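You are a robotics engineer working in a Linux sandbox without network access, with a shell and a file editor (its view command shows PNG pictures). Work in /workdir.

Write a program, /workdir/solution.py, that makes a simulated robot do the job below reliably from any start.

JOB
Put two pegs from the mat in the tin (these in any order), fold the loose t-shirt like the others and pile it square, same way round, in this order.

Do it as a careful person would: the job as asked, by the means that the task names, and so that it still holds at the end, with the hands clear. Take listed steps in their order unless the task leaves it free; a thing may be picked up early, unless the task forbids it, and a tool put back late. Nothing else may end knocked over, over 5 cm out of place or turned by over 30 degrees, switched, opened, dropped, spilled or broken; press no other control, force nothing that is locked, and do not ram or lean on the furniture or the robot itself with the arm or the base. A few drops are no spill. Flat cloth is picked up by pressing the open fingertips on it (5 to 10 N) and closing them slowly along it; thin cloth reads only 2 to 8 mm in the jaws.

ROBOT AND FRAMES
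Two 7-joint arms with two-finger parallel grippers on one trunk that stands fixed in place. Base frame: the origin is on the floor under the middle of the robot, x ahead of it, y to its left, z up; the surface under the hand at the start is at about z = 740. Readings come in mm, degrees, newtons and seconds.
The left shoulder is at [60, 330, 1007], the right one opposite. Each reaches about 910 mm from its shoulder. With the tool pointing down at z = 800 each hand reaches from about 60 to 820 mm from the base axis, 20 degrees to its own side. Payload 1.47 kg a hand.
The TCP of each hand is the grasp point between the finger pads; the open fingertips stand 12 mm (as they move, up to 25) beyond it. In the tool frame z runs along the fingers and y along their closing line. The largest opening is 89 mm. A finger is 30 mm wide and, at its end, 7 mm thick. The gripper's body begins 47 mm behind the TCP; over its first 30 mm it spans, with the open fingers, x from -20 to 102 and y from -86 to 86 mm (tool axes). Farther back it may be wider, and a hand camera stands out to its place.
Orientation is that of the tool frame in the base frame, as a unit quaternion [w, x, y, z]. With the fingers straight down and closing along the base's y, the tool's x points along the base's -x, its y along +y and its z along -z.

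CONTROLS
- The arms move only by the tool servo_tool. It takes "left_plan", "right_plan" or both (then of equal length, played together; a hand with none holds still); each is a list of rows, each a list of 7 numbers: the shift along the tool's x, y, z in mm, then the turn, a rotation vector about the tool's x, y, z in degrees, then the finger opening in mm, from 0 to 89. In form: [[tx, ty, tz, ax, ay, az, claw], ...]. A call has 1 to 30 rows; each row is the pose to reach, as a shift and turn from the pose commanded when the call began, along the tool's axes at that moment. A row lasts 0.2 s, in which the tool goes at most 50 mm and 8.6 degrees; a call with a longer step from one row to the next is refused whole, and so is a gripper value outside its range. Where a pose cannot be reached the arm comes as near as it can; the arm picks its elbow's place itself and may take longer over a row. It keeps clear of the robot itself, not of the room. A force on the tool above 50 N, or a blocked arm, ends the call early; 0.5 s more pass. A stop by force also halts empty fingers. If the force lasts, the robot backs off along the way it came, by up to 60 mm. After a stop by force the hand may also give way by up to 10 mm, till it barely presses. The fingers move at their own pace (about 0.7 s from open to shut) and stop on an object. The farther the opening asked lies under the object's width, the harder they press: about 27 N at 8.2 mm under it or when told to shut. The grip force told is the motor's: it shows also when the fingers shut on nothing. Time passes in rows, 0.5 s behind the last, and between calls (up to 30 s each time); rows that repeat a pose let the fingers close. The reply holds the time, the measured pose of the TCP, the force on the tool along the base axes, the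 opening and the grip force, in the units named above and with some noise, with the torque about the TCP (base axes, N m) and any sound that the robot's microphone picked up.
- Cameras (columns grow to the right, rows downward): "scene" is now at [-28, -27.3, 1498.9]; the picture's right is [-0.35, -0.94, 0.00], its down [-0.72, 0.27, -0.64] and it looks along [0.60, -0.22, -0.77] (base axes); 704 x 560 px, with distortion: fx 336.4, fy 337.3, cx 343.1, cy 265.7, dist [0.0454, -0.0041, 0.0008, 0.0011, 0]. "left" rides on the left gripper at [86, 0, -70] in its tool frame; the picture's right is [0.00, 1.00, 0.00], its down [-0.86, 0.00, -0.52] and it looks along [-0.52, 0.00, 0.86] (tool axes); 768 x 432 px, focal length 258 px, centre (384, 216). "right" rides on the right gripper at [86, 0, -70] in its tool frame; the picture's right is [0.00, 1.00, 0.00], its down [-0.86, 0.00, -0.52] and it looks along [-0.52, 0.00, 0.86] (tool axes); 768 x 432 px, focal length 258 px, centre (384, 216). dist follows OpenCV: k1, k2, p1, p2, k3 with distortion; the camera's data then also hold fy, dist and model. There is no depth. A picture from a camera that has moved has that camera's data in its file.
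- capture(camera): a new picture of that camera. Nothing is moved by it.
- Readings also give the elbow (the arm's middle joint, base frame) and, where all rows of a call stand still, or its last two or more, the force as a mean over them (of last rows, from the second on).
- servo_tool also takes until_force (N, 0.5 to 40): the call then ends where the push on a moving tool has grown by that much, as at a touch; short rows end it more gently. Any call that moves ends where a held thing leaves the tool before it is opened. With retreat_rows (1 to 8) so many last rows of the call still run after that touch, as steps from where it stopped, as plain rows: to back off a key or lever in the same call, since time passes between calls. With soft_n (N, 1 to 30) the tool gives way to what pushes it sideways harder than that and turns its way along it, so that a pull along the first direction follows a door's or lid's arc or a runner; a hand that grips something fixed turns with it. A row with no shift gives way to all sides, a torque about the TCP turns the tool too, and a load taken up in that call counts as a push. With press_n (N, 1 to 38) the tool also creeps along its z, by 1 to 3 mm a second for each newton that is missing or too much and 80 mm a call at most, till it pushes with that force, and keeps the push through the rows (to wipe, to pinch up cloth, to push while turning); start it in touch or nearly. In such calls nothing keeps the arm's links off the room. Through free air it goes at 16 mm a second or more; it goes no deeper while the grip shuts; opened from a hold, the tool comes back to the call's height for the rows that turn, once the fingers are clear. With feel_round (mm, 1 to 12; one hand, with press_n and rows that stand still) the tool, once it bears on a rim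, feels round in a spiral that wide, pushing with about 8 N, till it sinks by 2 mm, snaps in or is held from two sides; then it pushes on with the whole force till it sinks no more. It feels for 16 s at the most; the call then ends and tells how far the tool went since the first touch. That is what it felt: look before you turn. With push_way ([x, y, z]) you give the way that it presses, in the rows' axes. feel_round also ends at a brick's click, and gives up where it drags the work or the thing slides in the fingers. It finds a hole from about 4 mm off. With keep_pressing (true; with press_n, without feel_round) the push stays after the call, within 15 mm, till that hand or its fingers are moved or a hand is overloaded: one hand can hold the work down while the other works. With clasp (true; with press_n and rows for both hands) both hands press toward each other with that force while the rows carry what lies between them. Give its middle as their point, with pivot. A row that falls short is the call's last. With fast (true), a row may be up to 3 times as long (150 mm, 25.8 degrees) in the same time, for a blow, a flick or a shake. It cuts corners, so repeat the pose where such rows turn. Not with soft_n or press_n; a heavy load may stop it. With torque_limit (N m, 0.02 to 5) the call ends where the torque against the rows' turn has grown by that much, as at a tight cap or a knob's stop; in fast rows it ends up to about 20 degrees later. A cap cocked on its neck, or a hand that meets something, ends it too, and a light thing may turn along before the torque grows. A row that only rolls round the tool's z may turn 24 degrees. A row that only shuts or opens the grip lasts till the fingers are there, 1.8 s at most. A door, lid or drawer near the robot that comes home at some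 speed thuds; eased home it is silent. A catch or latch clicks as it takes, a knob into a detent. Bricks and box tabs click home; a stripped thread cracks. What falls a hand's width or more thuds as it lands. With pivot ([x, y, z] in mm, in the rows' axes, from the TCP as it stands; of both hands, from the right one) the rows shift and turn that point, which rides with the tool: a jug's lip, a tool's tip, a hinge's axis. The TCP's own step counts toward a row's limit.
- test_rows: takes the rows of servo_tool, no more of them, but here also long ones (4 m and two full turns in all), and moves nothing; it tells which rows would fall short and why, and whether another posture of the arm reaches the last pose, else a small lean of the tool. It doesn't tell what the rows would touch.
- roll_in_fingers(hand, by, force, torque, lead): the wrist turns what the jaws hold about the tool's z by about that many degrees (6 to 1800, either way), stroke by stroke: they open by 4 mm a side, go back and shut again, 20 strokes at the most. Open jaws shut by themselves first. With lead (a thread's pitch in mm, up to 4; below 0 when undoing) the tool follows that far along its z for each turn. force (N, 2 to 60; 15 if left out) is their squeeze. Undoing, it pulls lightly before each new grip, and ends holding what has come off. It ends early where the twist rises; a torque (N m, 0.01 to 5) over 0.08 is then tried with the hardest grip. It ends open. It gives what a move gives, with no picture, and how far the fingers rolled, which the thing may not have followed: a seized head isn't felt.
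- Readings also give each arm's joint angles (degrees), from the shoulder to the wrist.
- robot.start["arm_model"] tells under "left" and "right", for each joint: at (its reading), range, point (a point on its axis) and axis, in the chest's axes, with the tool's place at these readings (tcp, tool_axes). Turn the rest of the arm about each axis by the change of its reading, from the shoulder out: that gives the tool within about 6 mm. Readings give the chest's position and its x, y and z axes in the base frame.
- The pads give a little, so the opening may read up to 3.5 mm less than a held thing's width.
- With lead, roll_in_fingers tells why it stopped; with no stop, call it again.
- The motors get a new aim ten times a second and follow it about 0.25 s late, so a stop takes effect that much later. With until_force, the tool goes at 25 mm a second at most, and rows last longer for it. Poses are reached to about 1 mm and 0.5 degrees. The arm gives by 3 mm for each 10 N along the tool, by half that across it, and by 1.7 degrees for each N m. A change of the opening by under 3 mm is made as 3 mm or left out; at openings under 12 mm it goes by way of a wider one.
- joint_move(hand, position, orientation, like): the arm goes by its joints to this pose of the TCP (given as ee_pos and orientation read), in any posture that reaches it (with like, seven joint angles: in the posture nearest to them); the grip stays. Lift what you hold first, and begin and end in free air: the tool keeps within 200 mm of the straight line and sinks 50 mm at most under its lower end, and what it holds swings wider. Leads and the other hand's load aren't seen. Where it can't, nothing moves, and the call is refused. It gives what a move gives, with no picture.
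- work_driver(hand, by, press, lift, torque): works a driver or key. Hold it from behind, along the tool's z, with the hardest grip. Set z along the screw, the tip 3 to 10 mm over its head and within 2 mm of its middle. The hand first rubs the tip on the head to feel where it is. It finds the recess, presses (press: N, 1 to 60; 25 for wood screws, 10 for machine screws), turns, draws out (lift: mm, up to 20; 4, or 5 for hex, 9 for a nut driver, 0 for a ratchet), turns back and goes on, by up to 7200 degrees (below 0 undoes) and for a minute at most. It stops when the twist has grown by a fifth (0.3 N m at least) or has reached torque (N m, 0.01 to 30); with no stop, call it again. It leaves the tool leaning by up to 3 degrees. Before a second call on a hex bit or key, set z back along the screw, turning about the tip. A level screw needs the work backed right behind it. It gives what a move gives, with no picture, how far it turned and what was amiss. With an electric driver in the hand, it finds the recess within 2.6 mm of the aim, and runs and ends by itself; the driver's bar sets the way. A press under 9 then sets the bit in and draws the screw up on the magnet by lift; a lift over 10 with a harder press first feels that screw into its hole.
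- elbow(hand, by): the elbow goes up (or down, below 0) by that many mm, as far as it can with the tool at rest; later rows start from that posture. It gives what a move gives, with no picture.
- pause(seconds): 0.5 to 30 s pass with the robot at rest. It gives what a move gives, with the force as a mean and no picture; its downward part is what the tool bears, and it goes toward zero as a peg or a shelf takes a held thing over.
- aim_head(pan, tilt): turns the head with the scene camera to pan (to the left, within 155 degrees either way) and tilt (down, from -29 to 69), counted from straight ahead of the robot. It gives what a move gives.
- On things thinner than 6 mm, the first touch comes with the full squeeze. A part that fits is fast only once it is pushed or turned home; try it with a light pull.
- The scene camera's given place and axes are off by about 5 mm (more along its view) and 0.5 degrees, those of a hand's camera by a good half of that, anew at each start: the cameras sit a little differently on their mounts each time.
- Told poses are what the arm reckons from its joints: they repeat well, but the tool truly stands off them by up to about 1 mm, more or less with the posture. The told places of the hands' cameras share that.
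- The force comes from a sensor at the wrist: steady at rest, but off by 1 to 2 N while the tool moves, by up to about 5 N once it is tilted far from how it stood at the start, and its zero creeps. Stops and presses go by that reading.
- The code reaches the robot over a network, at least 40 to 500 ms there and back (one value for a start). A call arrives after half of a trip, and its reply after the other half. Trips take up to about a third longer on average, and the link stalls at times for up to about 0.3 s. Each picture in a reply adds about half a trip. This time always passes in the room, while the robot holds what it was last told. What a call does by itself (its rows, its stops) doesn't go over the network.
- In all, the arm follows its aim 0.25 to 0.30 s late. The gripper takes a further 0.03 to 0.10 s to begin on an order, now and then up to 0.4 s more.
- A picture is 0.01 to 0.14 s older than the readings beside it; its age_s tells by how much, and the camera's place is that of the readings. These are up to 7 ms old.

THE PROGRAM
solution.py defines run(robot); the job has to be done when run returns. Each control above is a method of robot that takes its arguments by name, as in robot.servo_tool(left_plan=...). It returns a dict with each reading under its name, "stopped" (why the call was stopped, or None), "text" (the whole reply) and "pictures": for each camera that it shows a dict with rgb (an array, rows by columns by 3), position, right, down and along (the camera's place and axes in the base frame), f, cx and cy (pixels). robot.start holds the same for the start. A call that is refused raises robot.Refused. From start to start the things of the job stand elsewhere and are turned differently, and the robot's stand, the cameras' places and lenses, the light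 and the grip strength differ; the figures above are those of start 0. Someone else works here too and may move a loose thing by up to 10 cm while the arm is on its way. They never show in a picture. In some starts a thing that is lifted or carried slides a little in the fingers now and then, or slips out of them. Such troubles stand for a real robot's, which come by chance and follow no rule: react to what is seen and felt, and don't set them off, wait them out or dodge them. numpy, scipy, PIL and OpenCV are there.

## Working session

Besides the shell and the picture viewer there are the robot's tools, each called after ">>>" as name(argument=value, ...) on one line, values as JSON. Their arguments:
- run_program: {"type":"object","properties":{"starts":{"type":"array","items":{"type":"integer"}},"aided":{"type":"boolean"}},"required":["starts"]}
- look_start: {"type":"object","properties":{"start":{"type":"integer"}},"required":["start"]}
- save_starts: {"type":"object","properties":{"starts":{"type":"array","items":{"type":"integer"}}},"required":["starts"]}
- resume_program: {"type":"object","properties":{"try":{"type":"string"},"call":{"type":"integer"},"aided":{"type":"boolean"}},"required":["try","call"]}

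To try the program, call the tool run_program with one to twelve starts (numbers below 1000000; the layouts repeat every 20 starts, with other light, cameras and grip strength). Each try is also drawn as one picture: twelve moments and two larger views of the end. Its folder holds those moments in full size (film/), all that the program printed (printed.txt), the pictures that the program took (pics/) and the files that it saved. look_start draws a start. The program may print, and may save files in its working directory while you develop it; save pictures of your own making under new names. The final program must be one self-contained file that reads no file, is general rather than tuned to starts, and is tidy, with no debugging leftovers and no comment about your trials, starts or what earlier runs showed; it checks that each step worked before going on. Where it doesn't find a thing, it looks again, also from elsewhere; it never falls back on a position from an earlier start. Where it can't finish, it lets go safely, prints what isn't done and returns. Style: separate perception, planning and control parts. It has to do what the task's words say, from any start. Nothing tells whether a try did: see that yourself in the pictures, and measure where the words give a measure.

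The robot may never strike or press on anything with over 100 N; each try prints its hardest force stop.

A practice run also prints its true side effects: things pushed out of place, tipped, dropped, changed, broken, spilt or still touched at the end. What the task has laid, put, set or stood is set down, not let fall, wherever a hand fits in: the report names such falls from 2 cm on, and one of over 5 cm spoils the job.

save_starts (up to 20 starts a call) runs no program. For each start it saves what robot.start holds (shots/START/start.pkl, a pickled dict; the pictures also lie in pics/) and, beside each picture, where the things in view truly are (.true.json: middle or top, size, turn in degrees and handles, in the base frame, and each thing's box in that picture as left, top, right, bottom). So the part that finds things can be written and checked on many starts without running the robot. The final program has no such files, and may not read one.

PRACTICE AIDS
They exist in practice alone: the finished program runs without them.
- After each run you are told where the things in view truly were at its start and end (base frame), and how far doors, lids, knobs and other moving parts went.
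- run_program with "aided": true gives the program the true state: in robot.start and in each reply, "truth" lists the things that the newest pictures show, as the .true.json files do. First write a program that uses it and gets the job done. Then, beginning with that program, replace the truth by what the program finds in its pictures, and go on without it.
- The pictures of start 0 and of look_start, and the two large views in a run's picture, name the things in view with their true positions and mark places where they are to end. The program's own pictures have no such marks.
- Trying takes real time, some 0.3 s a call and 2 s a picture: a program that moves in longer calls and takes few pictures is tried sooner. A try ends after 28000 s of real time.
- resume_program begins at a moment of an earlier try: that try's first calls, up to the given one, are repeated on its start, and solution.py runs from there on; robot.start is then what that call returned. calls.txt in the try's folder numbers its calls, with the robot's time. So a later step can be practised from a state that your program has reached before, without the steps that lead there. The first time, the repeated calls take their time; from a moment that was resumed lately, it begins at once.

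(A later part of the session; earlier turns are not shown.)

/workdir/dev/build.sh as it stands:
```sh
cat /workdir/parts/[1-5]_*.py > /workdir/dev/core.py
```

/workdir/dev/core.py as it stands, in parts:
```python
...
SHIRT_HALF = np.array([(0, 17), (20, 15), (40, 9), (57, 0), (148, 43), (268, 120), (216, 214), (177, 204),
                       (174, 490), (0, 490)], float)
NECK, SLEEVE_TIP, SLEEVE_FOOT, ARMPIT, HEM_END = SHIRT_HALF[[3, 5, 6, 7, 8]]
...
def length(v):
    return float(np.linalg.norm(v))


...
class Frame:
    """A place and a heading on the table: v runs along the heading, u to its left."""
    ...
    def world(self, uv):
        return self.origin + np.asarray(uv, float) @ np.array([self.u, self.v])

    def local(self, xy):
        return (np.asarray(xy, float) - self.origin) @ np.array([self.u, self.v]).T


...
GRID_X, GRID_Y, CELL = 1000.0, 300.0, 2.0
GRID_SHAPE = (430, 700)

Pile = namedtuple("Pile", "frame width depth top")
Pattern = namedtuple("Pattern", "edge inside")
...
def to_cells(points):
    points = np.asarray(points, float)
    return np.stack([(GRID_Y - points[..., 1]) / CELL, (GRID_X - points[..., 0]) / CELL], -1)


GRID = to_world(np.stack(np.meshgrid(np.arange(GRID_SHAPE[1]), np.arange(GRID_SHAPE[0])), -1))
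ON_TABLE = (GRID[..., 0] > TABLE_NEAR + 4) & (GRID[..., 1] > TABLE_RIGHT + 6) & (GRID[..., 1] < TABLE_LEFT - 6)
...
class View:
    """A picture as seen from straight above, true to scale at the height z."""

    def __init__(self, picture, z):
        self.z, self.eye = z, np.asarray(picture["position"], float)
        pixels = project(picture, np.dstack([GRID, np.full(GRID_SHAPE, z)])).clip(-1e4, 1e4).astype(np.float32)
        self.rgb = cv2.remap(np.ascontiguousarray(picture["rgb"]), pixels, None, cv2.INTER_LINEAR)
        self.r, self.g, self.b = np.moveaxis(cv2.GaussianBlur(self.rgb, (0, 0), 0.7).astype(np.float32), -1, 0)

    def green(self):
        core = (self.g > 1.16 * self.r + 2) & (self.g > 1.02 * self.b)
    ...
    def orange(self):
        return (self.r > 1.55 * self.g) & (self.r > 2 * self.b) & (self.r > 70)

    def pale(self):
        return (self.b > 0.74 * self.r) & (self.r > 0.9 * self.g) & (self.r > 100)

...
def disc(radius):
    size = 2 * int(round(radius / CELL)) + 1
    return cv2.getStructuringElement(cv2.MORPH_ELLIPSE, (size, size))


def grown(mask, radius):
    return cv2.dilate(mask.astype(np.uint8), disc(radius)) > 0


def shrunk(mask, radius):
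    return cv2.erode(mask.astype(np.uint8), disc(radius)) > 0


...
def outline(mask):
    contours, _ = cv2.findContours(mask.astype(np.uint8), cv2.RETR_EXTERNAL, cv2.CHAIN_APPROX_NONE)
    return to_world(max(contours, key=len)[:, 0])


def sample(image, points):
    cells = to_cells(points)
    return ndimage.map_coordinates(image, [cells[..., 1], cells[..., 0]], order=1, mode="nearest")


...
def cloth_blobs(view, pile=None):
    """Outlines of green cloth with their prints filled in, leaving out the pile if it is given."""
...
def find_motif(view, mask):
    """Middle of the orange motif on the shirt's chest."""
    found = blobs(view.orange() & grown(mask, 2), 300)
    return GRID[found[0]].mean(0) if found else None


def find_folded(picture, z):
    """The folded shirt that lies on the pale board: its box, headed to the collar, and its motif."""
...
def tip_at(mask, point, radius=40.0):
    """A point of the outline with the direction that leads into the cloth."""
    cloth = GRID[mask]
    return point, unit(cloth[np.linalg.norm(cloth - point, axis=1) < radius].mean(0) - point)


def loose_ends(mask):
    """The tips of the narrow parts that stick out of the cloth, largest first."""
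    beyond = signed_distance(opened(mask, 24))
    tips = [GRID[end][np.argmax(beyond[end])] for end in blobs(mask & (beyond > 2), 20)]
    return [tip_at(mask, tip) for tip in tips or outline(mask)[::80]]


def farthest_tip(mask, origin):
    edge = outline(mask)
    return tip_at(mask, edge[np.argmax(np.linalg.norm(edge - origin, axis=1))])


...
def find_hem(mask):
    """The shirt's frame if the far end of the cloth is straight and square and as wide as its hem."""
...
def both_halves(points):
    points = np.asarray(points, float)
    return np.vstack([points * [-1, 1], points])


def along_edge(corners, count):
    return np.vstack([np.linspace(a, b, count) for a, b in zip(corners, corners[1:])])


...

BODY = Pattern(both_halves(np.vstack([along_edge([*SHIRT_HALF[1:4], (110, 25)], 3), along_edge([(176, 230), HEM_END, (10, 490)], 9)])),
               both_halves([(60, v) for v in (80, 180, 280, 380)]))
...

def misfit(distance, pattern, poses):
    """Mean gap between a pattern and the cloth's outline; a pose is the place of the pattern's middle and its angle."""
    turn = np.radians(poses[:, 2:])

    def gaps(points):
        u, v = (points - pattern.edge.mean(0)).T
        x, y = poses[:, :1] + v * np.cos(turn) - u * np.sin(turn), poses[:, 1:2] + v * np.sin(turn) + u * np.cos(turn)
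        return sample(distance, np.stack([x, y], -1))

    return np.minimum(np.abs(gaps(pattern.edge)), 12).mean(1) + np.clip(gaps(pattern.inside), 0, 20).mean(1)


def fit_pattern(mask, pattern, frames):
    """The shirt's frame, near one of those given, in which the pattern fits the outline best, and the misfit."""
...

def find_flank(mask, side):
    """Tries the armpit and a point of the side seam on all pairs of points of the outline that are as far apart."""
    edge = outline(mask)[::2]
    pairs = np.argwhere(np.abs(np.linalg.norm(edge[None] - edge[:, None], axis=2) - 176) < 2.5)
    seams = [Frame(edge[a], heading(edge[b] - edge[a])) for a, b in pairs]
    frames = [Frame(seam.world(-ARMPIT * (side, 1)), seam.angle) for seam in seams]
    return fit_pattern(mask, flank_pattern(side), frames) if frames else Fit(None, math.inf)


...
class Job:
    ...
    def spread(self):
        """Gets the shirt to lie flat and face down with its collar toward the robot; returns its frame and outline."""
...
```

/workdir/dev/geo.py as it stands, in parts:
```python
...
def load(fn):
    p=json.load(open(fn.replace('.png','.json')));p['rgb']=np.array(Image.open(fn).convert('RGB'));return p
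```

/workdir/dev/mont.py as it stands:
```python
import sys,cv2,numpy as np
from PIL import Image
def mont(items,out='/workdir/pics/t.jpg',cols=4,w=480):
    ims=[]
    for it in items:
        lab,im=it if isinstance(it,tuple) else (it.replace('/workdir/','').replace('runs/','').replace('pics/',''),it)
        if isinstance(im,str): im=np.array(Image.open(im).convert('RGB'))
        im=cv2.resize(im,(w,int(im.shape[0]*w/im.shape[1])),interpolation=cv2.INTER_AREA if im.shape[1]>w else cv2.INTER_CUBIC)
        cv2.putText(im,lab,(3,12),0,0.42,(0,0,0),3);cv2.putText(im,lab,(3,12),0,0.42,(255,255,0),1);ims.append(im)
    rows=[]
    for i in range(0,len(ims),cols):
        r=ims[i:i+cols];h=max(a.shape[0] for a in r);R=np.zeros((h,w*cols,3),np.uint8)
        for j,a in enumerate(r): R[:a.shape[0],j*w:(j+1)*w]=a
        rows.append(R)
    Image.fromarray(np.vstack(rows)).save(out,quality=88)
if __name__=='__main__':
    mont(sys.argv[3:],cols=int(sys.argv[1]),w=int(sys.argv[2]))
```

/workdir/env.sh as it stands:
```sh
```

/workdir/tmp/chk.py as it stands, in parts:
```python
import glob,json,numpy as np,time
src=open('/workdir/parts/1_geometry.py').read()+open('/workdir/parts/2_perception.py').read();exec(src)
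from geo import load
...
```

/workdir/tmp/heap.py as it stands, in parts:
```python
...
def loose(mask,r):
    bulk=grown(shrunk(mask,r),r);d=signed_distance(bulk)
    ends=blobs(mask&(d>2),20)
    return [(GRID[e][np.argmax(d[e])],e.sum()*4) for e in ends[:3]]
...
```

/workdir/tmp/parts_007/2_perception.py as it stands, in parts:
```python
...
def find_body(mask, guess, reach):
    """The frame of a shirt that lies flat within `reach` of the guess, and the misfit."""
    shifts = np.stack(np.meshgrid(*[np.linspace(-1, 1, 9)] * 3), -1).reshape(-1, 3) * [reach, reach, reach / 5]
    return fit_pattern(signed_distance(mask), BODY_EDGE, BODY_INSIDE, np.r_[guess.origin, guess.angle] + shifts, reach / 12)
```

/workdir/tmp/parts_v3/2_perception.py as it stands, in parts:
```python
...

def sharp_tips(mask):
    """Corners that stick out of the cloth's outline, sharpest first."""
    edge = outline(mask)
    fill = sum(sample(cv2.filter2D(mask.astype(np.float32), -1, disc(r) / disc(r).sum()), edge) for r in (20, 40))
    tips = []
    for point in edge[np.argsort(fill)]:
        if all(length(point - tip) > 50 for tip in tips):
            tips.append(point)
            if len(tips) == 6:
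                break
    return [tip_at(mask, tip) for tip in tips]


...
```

```bash
cd /workdir; . ./env.sh; cat > tmp/h1.py <<'E'
import re,glob,json
import numpy as np
from geo import load
for d in sorted(glob.glob('runs/008_*'))+sorted(glob.glob('runs/016_start[23]*')):
    if d.endswith('20'): continue
    L=open(d+'/log.txt').read().split('\n')
    row=None
    for i,l in enumerate(L):
        m=re.search(r'pic (l\d+_take_lowest_corner)',l)
        if m:
            if row: print(row)
            r=re.findall(r'r \[(-?\d+),(-?\d+),(-?\d+)\] gap ([\d.]+)',L[i-1])[0];R=np.array(r[:3],float)
            t=load(f'{d}/{m.group(1)}.png')['truth'];C=np.array(t['own_corners']+[t['neck']]);dd=np.linalg.norm(C-R,axis=1)
            row=f'{d[5:]} {m.group(1)[:4]} Rgap {r[3]} holds {"hHsSN"[dd.argmin()]}{dd.min():.0f}'
            continue
        if row and 'press_n l' in l and 'Lgap' not in row:
            q=re.findall(r'l \[(-?\d+),(-?\d+),(-?\d+)\] gap ([\d.]+)',l)[0];Q=np.array(q[:3],float);dd=np.linalg.norm(C[:,:2]-Q[:2],axis=1);o=dd.argsort()
            row+=f' tail {np.linalg.norm((Q-R)[:2]):.0f} Lgap {q[3]} at {"hHsSN"[o[0]]}{dd[o[0]]:.0f} {"hHsSN"[o[1]]}{dd[o[1]]:.0f}'
        if row and 'until_force' in l and 'span' not in row and 'peg' not in l:
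            a=re.findall(r'[lr] \[(-?\d+),(-?\d+),(-?\d+)\] gap ([\d.]+)',l);row+=f' span {int(a[0][1])-int(a[1][1])}'
        m=re.search(r'pic (r\d+)_spread .* ([\d.]+) [\d.]+$',l)
        if row and m: print(row,'->',m.group(1),m.group(2));row=None
E
python3 tmp/h1.py
```

```text
008_start10 l013 Rgap 4.4 holds s54 tail 346 Lgap 6.5 at h11 S85 span 525 -> r017 0.7
008_start10 l024 Rgap 4.1 holds s15 tail 343 Lgap 4.1 at h13 S83 span 571 -> r028 0.58
008_start11 l013 Rgap 3.5 holds s40 tail 259 Lgap 4.0 at S20 N213 span 494 -> r017 0.67
008_start12 l013 Rgap 3.5 holds s44 tail 337 Lgap 7.9 at h22 S70 span 523 -> r017 0.71
008_start12 l024 Rgap 4.4 holds s11 tail 362 Lgap 4.8 at S10 h78 span 544 -> r028 0.73
008_start12 l031 Rgap 2.4 holds S57 tail 257 Lgap 6.4 at H23 s81 span 435 -> r035 0.71
008_start12 l038 Rgap 3.5 holds s95 tail 265 Lgap 3.5 at h23 S70 span 483 -> r042 0.63
008_start13 l013 Rgap 2.9 holds s58 tail 307 Lgap 4.0 at S16 h102 span 505 -> r017 0.69
008_start14 l014 Rgap 3.2 holds s55 tail 288 Lgap 6.8 at S28 h124 span 448 -> r018 0.65
008_start15 l013 Rgap 4.5 holds s60 tail 310 Lgap 6.1 at S5 h99 span 498 -> r017 0.2
008_start15 l020 Rgap 6.7 holds S22 tail 236 Lgap 2.4 at H21 s56 span 495 -> r024 0.59
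008_start15 l027 Rgap 3.5 holds s92 tail 279 Lgap 5.1 at h18 S141 span 484 -> r031 0.7
008_start15 l038 Rgap 3.5 holds S25 tail 283 Lgap 0.0 at H14 s77 -> r040 0.15
008_start16 l013 Rgap 4.0 holds s60 tail 375 Lgap 6.5 at h17 S121 span 528 -> r017 0.7
008_start16 l024 Rgap 4.3 holds s15 tail 350 Lgap 4.3 at S9 h91 span 542 -> r028 0.73
008_start16 l031 Rgap 4.0 holds S17 tail 259 Lgap 3.6 at H56 h179 span 459 -> r035 0.7
008_start16 l038 Rgap 3.6 holds s95 tail 298 Lgap 3.2 at h23 S45 span 491 -> r042 0.64
008_start17 l013 Rgap 3.5 holds s47 tail 333 Lgap 3.5 at h19 S76 span 556 -> r017 0.71
008_start17 l024 Rgap 3.5 holds s15 tail 359 Lgap 2.5 at S9 h85 span 550 -> r028 0.72
008_start17 l031 Rgap 3.5 holds S71 tail 275 Lgap 5.5 at H18 s114 span 487 -> r035 0.16
008_start17 l038 Rgap 2.5 holds H34 tail 288 Lgap 6.0 at N18 h153 span 489 -> r042 0.44
008_start17 l045 Rgap 3.2 holds h130 tail 187 Lgap 3.5 at S7 s64 span 405 -> r049 0.38
008_start18 l013 Rgap 3.6 holds s56 tail 305 Lgap 3.2 at S8 h97 span 496 -> r017 0.68
008_start19 l021 Rgap 3.5 holds s65 tail 319 Lgap 6.5 at h24 S84 span 532 -> r025 0.69
008_start19 l036 Rgap 3.2 holds S89 tail 271 Lgap 2.0 at H19 s68 span 484 -> r040 0.64
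008_start19 l043 Rgap 3.2 holds s85 tail 260 Lgap 2.8 at h22 S82 span 484 -> r047 0.67
008_start8 l013 Rgap 3.6 holds s58 tail 305 Lgap 3.2 at S10 h60 span 488 -> r017 0.68
008_start9 l013 Rgap 4.0 holds s47 tail 313 Lgap 8.0 at S27 H125 span 506 -> r017 0.68
008_start9 l023 Rgap 4.0 holds S45 tail 341 Lgap 2.8 at H11 s129 span 512 -> r027 0.61
008_start9 l030 Rgap 3.2 holds s75 tail 266 Lgap 4.8 at h26 S92 span 488 -> r034 0.68
008_start9 l041 Rgap 3.6 holds S25 tail 339 Lgap 2.8 at H20 s164 span 542 -> r045 0.65
016_start21 l015 Rgap 6.5 holds s56 tail 196 Lgap 3.1 at S6 N119 span 451 -> r019 0.17
016_start21 l022 Rgap 4.3 holds N13 tail 246 Lgap 3.6 at H18 h57 span 454 -> r026 0.6
016_start21 l029 Rgap 3.6 holds S37 tail 349 Lgap 6.0 at H69 s144 span 517 -> r033 0.56
016_start21 l036 Rgap 2.4 holds H81 tail 260 Lgap 5.3 at S94 s127 span 464 -> r040 0.55
016_start21 l043 Rgap 4.1 holds N129 tail 209 Lgap 3.6 at H14 h89 span 423 -> r047 0.46
016_start22 l013 Rgap 4.6 holds s73 tail 216 Lgap 3.0 at S12 N111 span 447 -> r017 0.34
016_start22 l020 Rgap 4.2 holds S28 tail 267 Lgap 5.7 at H37 s79 span 470 -> r024 0.71
016_start22 l027 Rgap 3.4 holds s92 tail 222 Lgap 6.5 at S19 h60 span 429 -> r031 0.4
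016_start22 l034 Rgap 2.3 holds H186 -> r036 0.17
016_start22 l039 Rgap 2.7 holds s128 tail 226 Lgap 4.9 at S15 h136 span 441 -> r043 0.62
016_start23 l013 Rgap 6.5 holds s23 tail 311 Lgap 5.2 at h13 S66 span 546 -> r017 0.65
016_start24 l013 Rgap 6.5 holds s34 -> r015 0.13
016_start24 l018 Rgap 3.7 holds s146 -> r020 0.18
016_start24 l023 Rgap 4.8 holds N95 -> r025 0.16
016_start24 l028 Rgap 4.4 holds S112 tail 187 Lgap 5.4 at H7 s62 span 377 -> r032 0.41
016_start24 l035 Rgap 3.7 holds S45 tail 353 Lgap 5.4 at H26 s156 span 521 -> r039 0.56
016_start25 l013 Rgap 6.8 holds s44 tail 203 Lgap 3.6 at S9 N168 span 446 -> r017 0.37
016_start25 l020 Rgap 4.4 holds S62 tail 255 Lgap 4.0 at H35 s36 span 450 -> r024 0.66
016_start25 l027 Rgap 3.6 holds s88 tail 291 Lgap 3.6 at h22 S52 span 483 -> r031 0.68
016_start26 l013 Rgap 5.1 holds S82 tail 251 Lgap 2.7 at s9 H44 span 431 -> r017 0.42
016_start26 l020 Rgap 3.1 holds H173 tail 188 Lgap 6.5 at S64 s99 span 374 -> r024 0.49
016_start26 l027 Rgap 4.1 holds H175 -> r029 0.17
016_start26 l032 Rgap 2.7 holds N77 tail 250 Lgap 3.7 at h12 H77 span 467 -> r036 0.55
016_start26 l039 Rgap 5.4 holds s12 tail 330 Lgap 7.1 at h101 H119 span 500 -> r043 0.5Traceback (most recent call last):
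  File "/workdir/tmp/h1.py", line 20, in <module>
    a=re.findall(r'[lr] \[(-?\d+),(-?\d+),(-?\d+)\] gap ([\d.]+)',l);row+=f' span {int(a[0][1])-int(a[1][1])}'
                                                                                       ~^^^
IndexError: list index out of range
```

```bash
cd /workdir; . ./env.sh; cp -r parts tmp/parts_v5; cat dev/ed.py; cat > tmp/e1.py <<'E'
from ed import sub, between
P='/workdir/parts/2_perception.py'
import re
s=open(P).read()
s=s.replace('''GRID_SHAPE = (430, 700)
''','''GRID_SHAPE = (430, 700)
WOOD = np.array([165.0, 133.0, 94.0])
''')
s=s.replace('''    """A picture as seen from straight above, true to scale at the height z."""
''','''    """A picture as seen from straight above, true to scale at the height z, its colours balanced on the table's wood."""
''')
s=s.replace('''        self.r, self.g, self.b = np.moveaxis(cv2.GaussianBlur(self.rgb, (0, 0), 0.7).astype(np.float32), -1, 0)
''','''        colours = cv2.GaussianBlur(self.rgb, (0, 0), 0.7).astype(np.float32)
        r, g, b = np.moveaxis(colours, -1, 0)
        wood = ON_TABLE & (r > 1.08 * g) & (r < 1.6 * g) & (g > 1.15 * b) & (b > 0.38 * r) & (r > 50)
        if wood.sum() > 2000:
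            colours *= WOOD / np.median(colours[wood], 0)
        self.r, self.g, self.b = np.moveaxis(colours, -1, 0)
''')
s=s.replace('''    def pale(self):''','''    def light_green(self):
        return (self.g > 135) & (self.g > 1.12 * self.r) & (self.b < 0.66 * self.g)

    def pale(self):''')
a=s.index('def loose_ends');b=s.index('def farthest_tip')
s=s[:a]+'''def sharp_tips(mask):
    """Corners that stick out of the cloth's outline, sharpest first."""
    edge = outline(mask)
    fill = sum(sample(cv2.filter2D(mask.astype(np.float32), -1, disc(r) / disc(r).sum()), edge) for r in (20, 40))
    tips = []
    for point in edge[np.argsort(fill)]:
        if len(tips) < 6 and all(length(point - tip) > 50 for tip in tips):
            tips.append(point)
    return [tip_at(mask, tip) for tip in tips]


'''+s[b:]
a=s.index('BODY = Pattern');b=s.index('def misfit')
s=s[:a]+'''TOP_EDGE = along_edge(SHIRT_HALF[1:4], 3)
TRUNK = both_halves([(60, v) for v in (80, 180, 280, 380)])
BODY = Pattern(both_halves(np.vstack([TOP_EDGE, along_edge([NECK, SHIRT_HALF[4]], 8), along_edge([(176, 235), (175, 420)], 12)])), TRUNK)
STRIP = Pattern(both_halves(np.vstack([TOP_EDGE, along_edge([NECK, (90, 16)], 3), along_edge([(108, 60), (108, 430)], 14)])), TRUNK)


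'''+s[b:]
s=s.replace('''def find_flank(mask, side):''','''def find_body(mask, hem):
    """The frame of a shirt that lies at full length, fitted to its shoulders and sides since its hem may be turned under."""
    guesses = [Frame(hem.world((u, v)), hem.angle + turn) for u in (-20, 0, 20) for v in (-10, 10, 30, 50) for turn in (-4, 0, 4)]
    frame, error = fit_pattern(mask, BODY, guesses)
    return frame if error < 5.0 and hem_length(mask, frame) > 445 else None


def hem_length(mask, frame):
    u, v = frame.local(outline(mask)).T
    return float(np.median(v[(np.abs(u) < 85) & (v > 300)])) if ((np.abs(u) < 85) & (v > 300)).any() else 0.0


def find_flank(mask, side):''')
open(P,'w').write(s)
E
python3 tmp/e1.py; sh dev/build.sh; cat > tmp/c2.py <<'E'
from core import *
import core
from geo import load
import glob,re
for f in sorted(glob.glob('runs/008_start*/r0*spread.png')+glob.glob('runs/016_start*/r0*spread.png')):
    if 'start20' in f: continue
    p=load(f);v=View(p,744)
    ms=cloth_blobs(v);c=np.array(p['truth']['centre'][:2])
    m=min(ms,key=lambda m:length(GRID[m].mean(0)-c))
    hem=find_hem(m)
    if hem is None: continue
    guesses = [Frame(hem.world((u, w)), hem.angle + turn) for u in (-20, 0, 20) for w in (-10, 10, 30, 50) for turn in (-4, 0, 4)]
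    fr,e=fit_pattern(m,BODY,guesses)
    print(f[5:-11],'open',p['truth']['lies_open'],'motif',find_motif(v,m) is not None,'err %.1f len %.0f ang %.1f hemang %.1f'%(e,hem_length(m,fr),fr.angle,hem.angle),'neck',fr.local(p['truth']['neck'][:2]).round(),'leaves',(v.light_green()&m).sum())
E
python3 tmp/c2.py
```

```text
import glob
def sub(a,b):
    hits=[f for f in glob.glob('/workdir/parts/*.py') if a in open(f).read()]
    assert len(hits)==1 and open(hits[0]).read().count(a)==1,(hits,a)
    s=open(hits[0]).read();open(hits[0],'w').write(s.replace(a,b))
def between(a,b,new):
    hits=[f for f in glob.glob('/workdir/parts/*.py') if a in open(f).read()]
    assert len(hits)==1 and open(hits[0]).read().count(a)==1,(hits,a)
    s=open(hits[0]).read();i=s.index(a);j=s.index(b,i+len(a)) if b else len(s);open(hits[0],'w').write(s[:i]+new+s[j:])
008_start10/r021 open 0.65 motif False err 13.4 len 468 ang 6.7 hemang 4.9 neck [-56. 290.] leaves 94
008_start10/r032 open 0.64 motif False err 12.4 len 427 ang 4.8 hemang 3.5 neck [-52. 264.] leaves 81
008_start10/r035 open 0.9 motif False err 3.6 len 488 ang 0.4 hemang -1.6 neck [-6. 15.] leaves 0
008_start11/r017 open 0.67 motif False err 11.9 len 421 ang -7.3 hemang -5.5 neck [ 17. 232.] leaves 105
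008_start11/r020 open 0.96 motif False err 2.1 len 483 ang 2.1 hemang 2.3 neck [ 1. 19.] leaves 0
008_start12/r021 open 0.64 motif False err 13.1 len 440 ang 3.6 hemang 4.8 neck [-58. 265.] leaves 76
008_start12/r028 open 0.73 motif False err 8.2 len 432 ang 0.5 hemang -3.1 neck [ -7. 182.] leaves 6
008_start12/r046 open 0.64 motif False err 12.9 len 430 ang 5.7 hemang 4.9 neck [-50. 272.] leaves 84
008_start13/r017 open 0.69 motif False err 11.9 len 449 ang -4.5 hemang -3.4 neck [  9. 264.] leaves 110
008_start13/r020 open 0.9 motif False err 3.7 len 469 ang 2.3 hemang 1.2 neck [-1. 19.] leaves 0
008_start14/r018 open 0.65 motif False err 12.1 len 436 ang -0.4 hemang 0.5 neck [ -8. 279.] leaves 108
008_start14/r021 open 0.92 motif False err 1.7 len 488 ang -0.2 hemang -1.2 neck [-2. 15.] leaves 0
008_start15/r035 open 0.64 motif False err 13.8 len 460 ang 7.4 hemang 6.0 neck [-59. 279.] leaves 90
008_start16/r021 open 0.64 motif False err 13.5 len 427 ang 3.5 hemang 3.3 neck [-54. 256.] leaves 99
008_start16/r028 open 0.73 motif False err 8.0 len 428 ang -2.7 hemang -2.9 neck [-13. 186.] leaves 18
008_start16/r046 open 0.63 motif False err 13.4 len 443 ang 5.1 hemang 4.0 neck [-53. 285.] leaves 106
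008_start17/r021 open 0.63 motif False err 13.5 len 471 ang 10.3 hemang 4.1 neck [-57. 287.] leaves 92
008_start17/r028 open 0.72 motif False err 7.4 len 432 ang 0.9 hemang 5.1 neck [ -7. 176.] leaves 1
008_start18/r017 open 0.68 motif False err 8.2 len 418 ang -3.9 hemang -3.9 neck [ 22. 206.] leaves 92
008_start18/r020 open 0.96 motif False err 1.8 len 499 ang 2.5 hemang 1.1 neck [-1. 14.] leaves 0
008_start19/r029 open 0.64 motif False err 12.0 len 419 ang 7.3 hemang 4.4 neck [-60. 239.] leaves 111
008_start19/r030 open 0.64 motif False err 12.6 len 453 ang 8.5 hemang 5.7 neck [-58. 271.] leaves 105
008_start19/r051 open 0.63 motif False err 12.2 len 439 ang 5.2 hemang 3.2 neck [-52. 267.] leaves 117
008_start8/r017 open 0.68 motif False err 9.3 len 418 ang -3.9 hemang -3.5 neck [ 23. 210.] leaves 102
008_start8/r020 open 0.95 motif False err 2.4 len 486 ang 0.6 hemang 0.2 neck [10. 10.] leaves 0
008_start9/r017 open 0.68 motif False err 10.8 len 418 ang 2.1 hemang 1.8 neck [-15. 235.] leaves 75
008_start9/r038 open 0.65 motif False err 10.8 len 423 ang 13.5 hemang 11.6 neck [-64. 192.] leaves 65
016_start22/r043 open 0.62 motif False err 13.1 len 444 ang -4.3 hemang -7.6 neck [ 45. 282.] leaves 0
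016_start22/r046 open 0.93 motif False err 2.8 len 486 ang -1.2 hemang 0.8 neck [-2. 21.] leaves 0
016_start23/r021 open 0.7 motif False err 7.5 len 430 ang 1.7 hemang -2.6 neck [ -8. 203.] leaves 112
016_start23/r024 open 0.9 motif False err 3.8 len 487 ang 4.8 hemang 2.4 neck [ 4. 16.] leaves 0
016_start25/r035 open 0.7 motif False err 8.8 len 418 ang 3.5 hemang -3.1 neck [-49. 169.] leaves 19
016_start25/r038 open 0.87 motif False err 3.1 len 460 ang 9.2 hemang 2.6 neck [-13.   9.] leaves 0
016_start25/r046 open 0.78 motif False err 7.8 len 419 ang 3.5 hemang -3.3 neck [-37.  86.] leaves 0
016_start25/r049 open 0.9 motif False err 3.2 len 475 ang 9.9 hemang 3.0 neck [-14.   9.] leaves 0
016_start27/r017 open 0.52 motif False err 13.8 len 418 ang 6.9 hemang 10.0 neck [-23. 338.] leaves 0
016_start27/r020 open 0.93 motif True err 3.5 len 485 ang 3.2 hemang -0.9 neck [21.  9.] leaves 106
016_start27/r045 open 0.71 motif False err 7.9 len 426 ang 6.1 hemang -0.8 neck [-41. 168.] leaves 0
016_start27/r048 open 0.86 motif False err 3.0 len 445 ang 6.9 hemang 2.4 neck [-1. 19.] leaves 0
016_start27/r052 open 0.74 motif False err 8.0 len 419 ang 0.4 hemang -6.5 neck [-27. 119.] leaves 0
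016_start27/r055 open 0.85 motif False err 3.0 len 438 ang 11.0 hemang 4.1 neck [-7. 16.] leaves 0
016_start28/r038 open 0.64 motif False err 12.2 len 476 ang -4.1 hemang -2.2 neck [ 35. 300.] leaves 0
016_start28/r041 open 0.9 motif True err 4.4 len 483 ang -1.1 hemang -3.1 neck [-2.  0.] leaves 95
016_start28/r052 open 0.64 motif False err 13.5 len 468 ang 6.5 hemang 6.6 neck [-76. 259.] leaves 101
016_start30/r028 open 0.67 motif False err 10.0 len 418 ang 9.1 hemang 8.1 neck [-27. 175.] leaves 12
016_start30/r031 open 0.84 motif False err 2.4 len 446 ang -1.7 hemang -1.3 neck [-5. 10.] leaves 0
016_start31/r035 open 0.67 motif False err 11.0 len 420 ang 4.2 hemang -0.9 neck [-25. 216.] leaves 89
```

```bash
cd /workdir; . ./env.sh; cat > tmp/c3.py <<'E'
from core import *
from geo import load
from mont import mont
import glob
it=[]
for f in ['008_start10/r021_spread','008_start10/r017_spread','008_start10/r028_spread','016_start31/r031_spread','016_start31/r053_spread','016_start25/r031_spread','016_start23/r036_look_at_pack','009_start8/r010_fold_in_half','016_start20/r009_find_pile','016_start31/r009_find_pile']:
    p=load('runs/'+f+'.png');v=View(p,750);m=cloth_blobs(v)[0]
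    o=v.orange()&grown(m,2);l=v.light_green()&m
    rgb=np.dstack([v.r,v.g,v.b]);loose=(v.r>1.35*v.g)&(v.r>1.8*v.b)&shrunk(m,6)
    print(f,o.sum()*4,loose.sum()*4,np.median(rgb[loose],0).round(),l.sum()*4,np.median(rgb[l],0).round() if l.any() else '',find_folded(p,785) is not None)
    t=rgb.clip(0,255).astype(np.uint8);t[o]=(255,0,0);t[l]=(255,255,0);t[m^shrunk(m,2)]=(255,0,255)
    c=to_cells(GRID[m].mean(0)).astype(int);it.append((f,t[max(c[1]-110,0):c[1]+110,c[0]-140:c[0]+140]))
mont(it,cols=5,w=360)
E
python3 tmp/c3.py
```

```text
008_start10/r021_spread 0 0 [nan nan nan] 348 [149. 181. 115.] True
008_start10/r017_spread 672 908 [218. 126.  67.] 348 [146. 178. 114.] True
008_start10/r028_spread 452 588 [189. 108.  54.] 292 [149. 180. 112.] True
016_start31/r031_spread 696 908 [222. 123.  64.] 388 [154. 188. 116.] True
016_start31/r053_spread 544 664 [216. 120.  58.] 408 [145. 180. 112.] True
016_start25/r031_spread 712 940 [214. 121.  63.] 392 [144. 178. 112.] True
016_start23/r036_look_at_pack 568 908 [201. 123.  70.] 388 [152. 181. 115.] True
009_start8/r010_fold_in_half 544 788 [202. 118.  67.] 268 [142. 172. 107.] True
016_start20/r009_find_pile 696 1036 [202. 121.  58.] 624 [134. 169. 104.] True
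016_start31/r009_find_pile 780 1032 [204. 115.  54.] 604 [132. 168. 101.] True
numpy/_core/fromnumeric.py:3860: RuntimeWarning: Mean of empty slice.
  return _methods._mean(a, axis=axis, dtype=dtype,
numpy/_core/_methods.py:136: RuntimeWarning: invalid value encountered in divide
  ret = um.true_divide(
```

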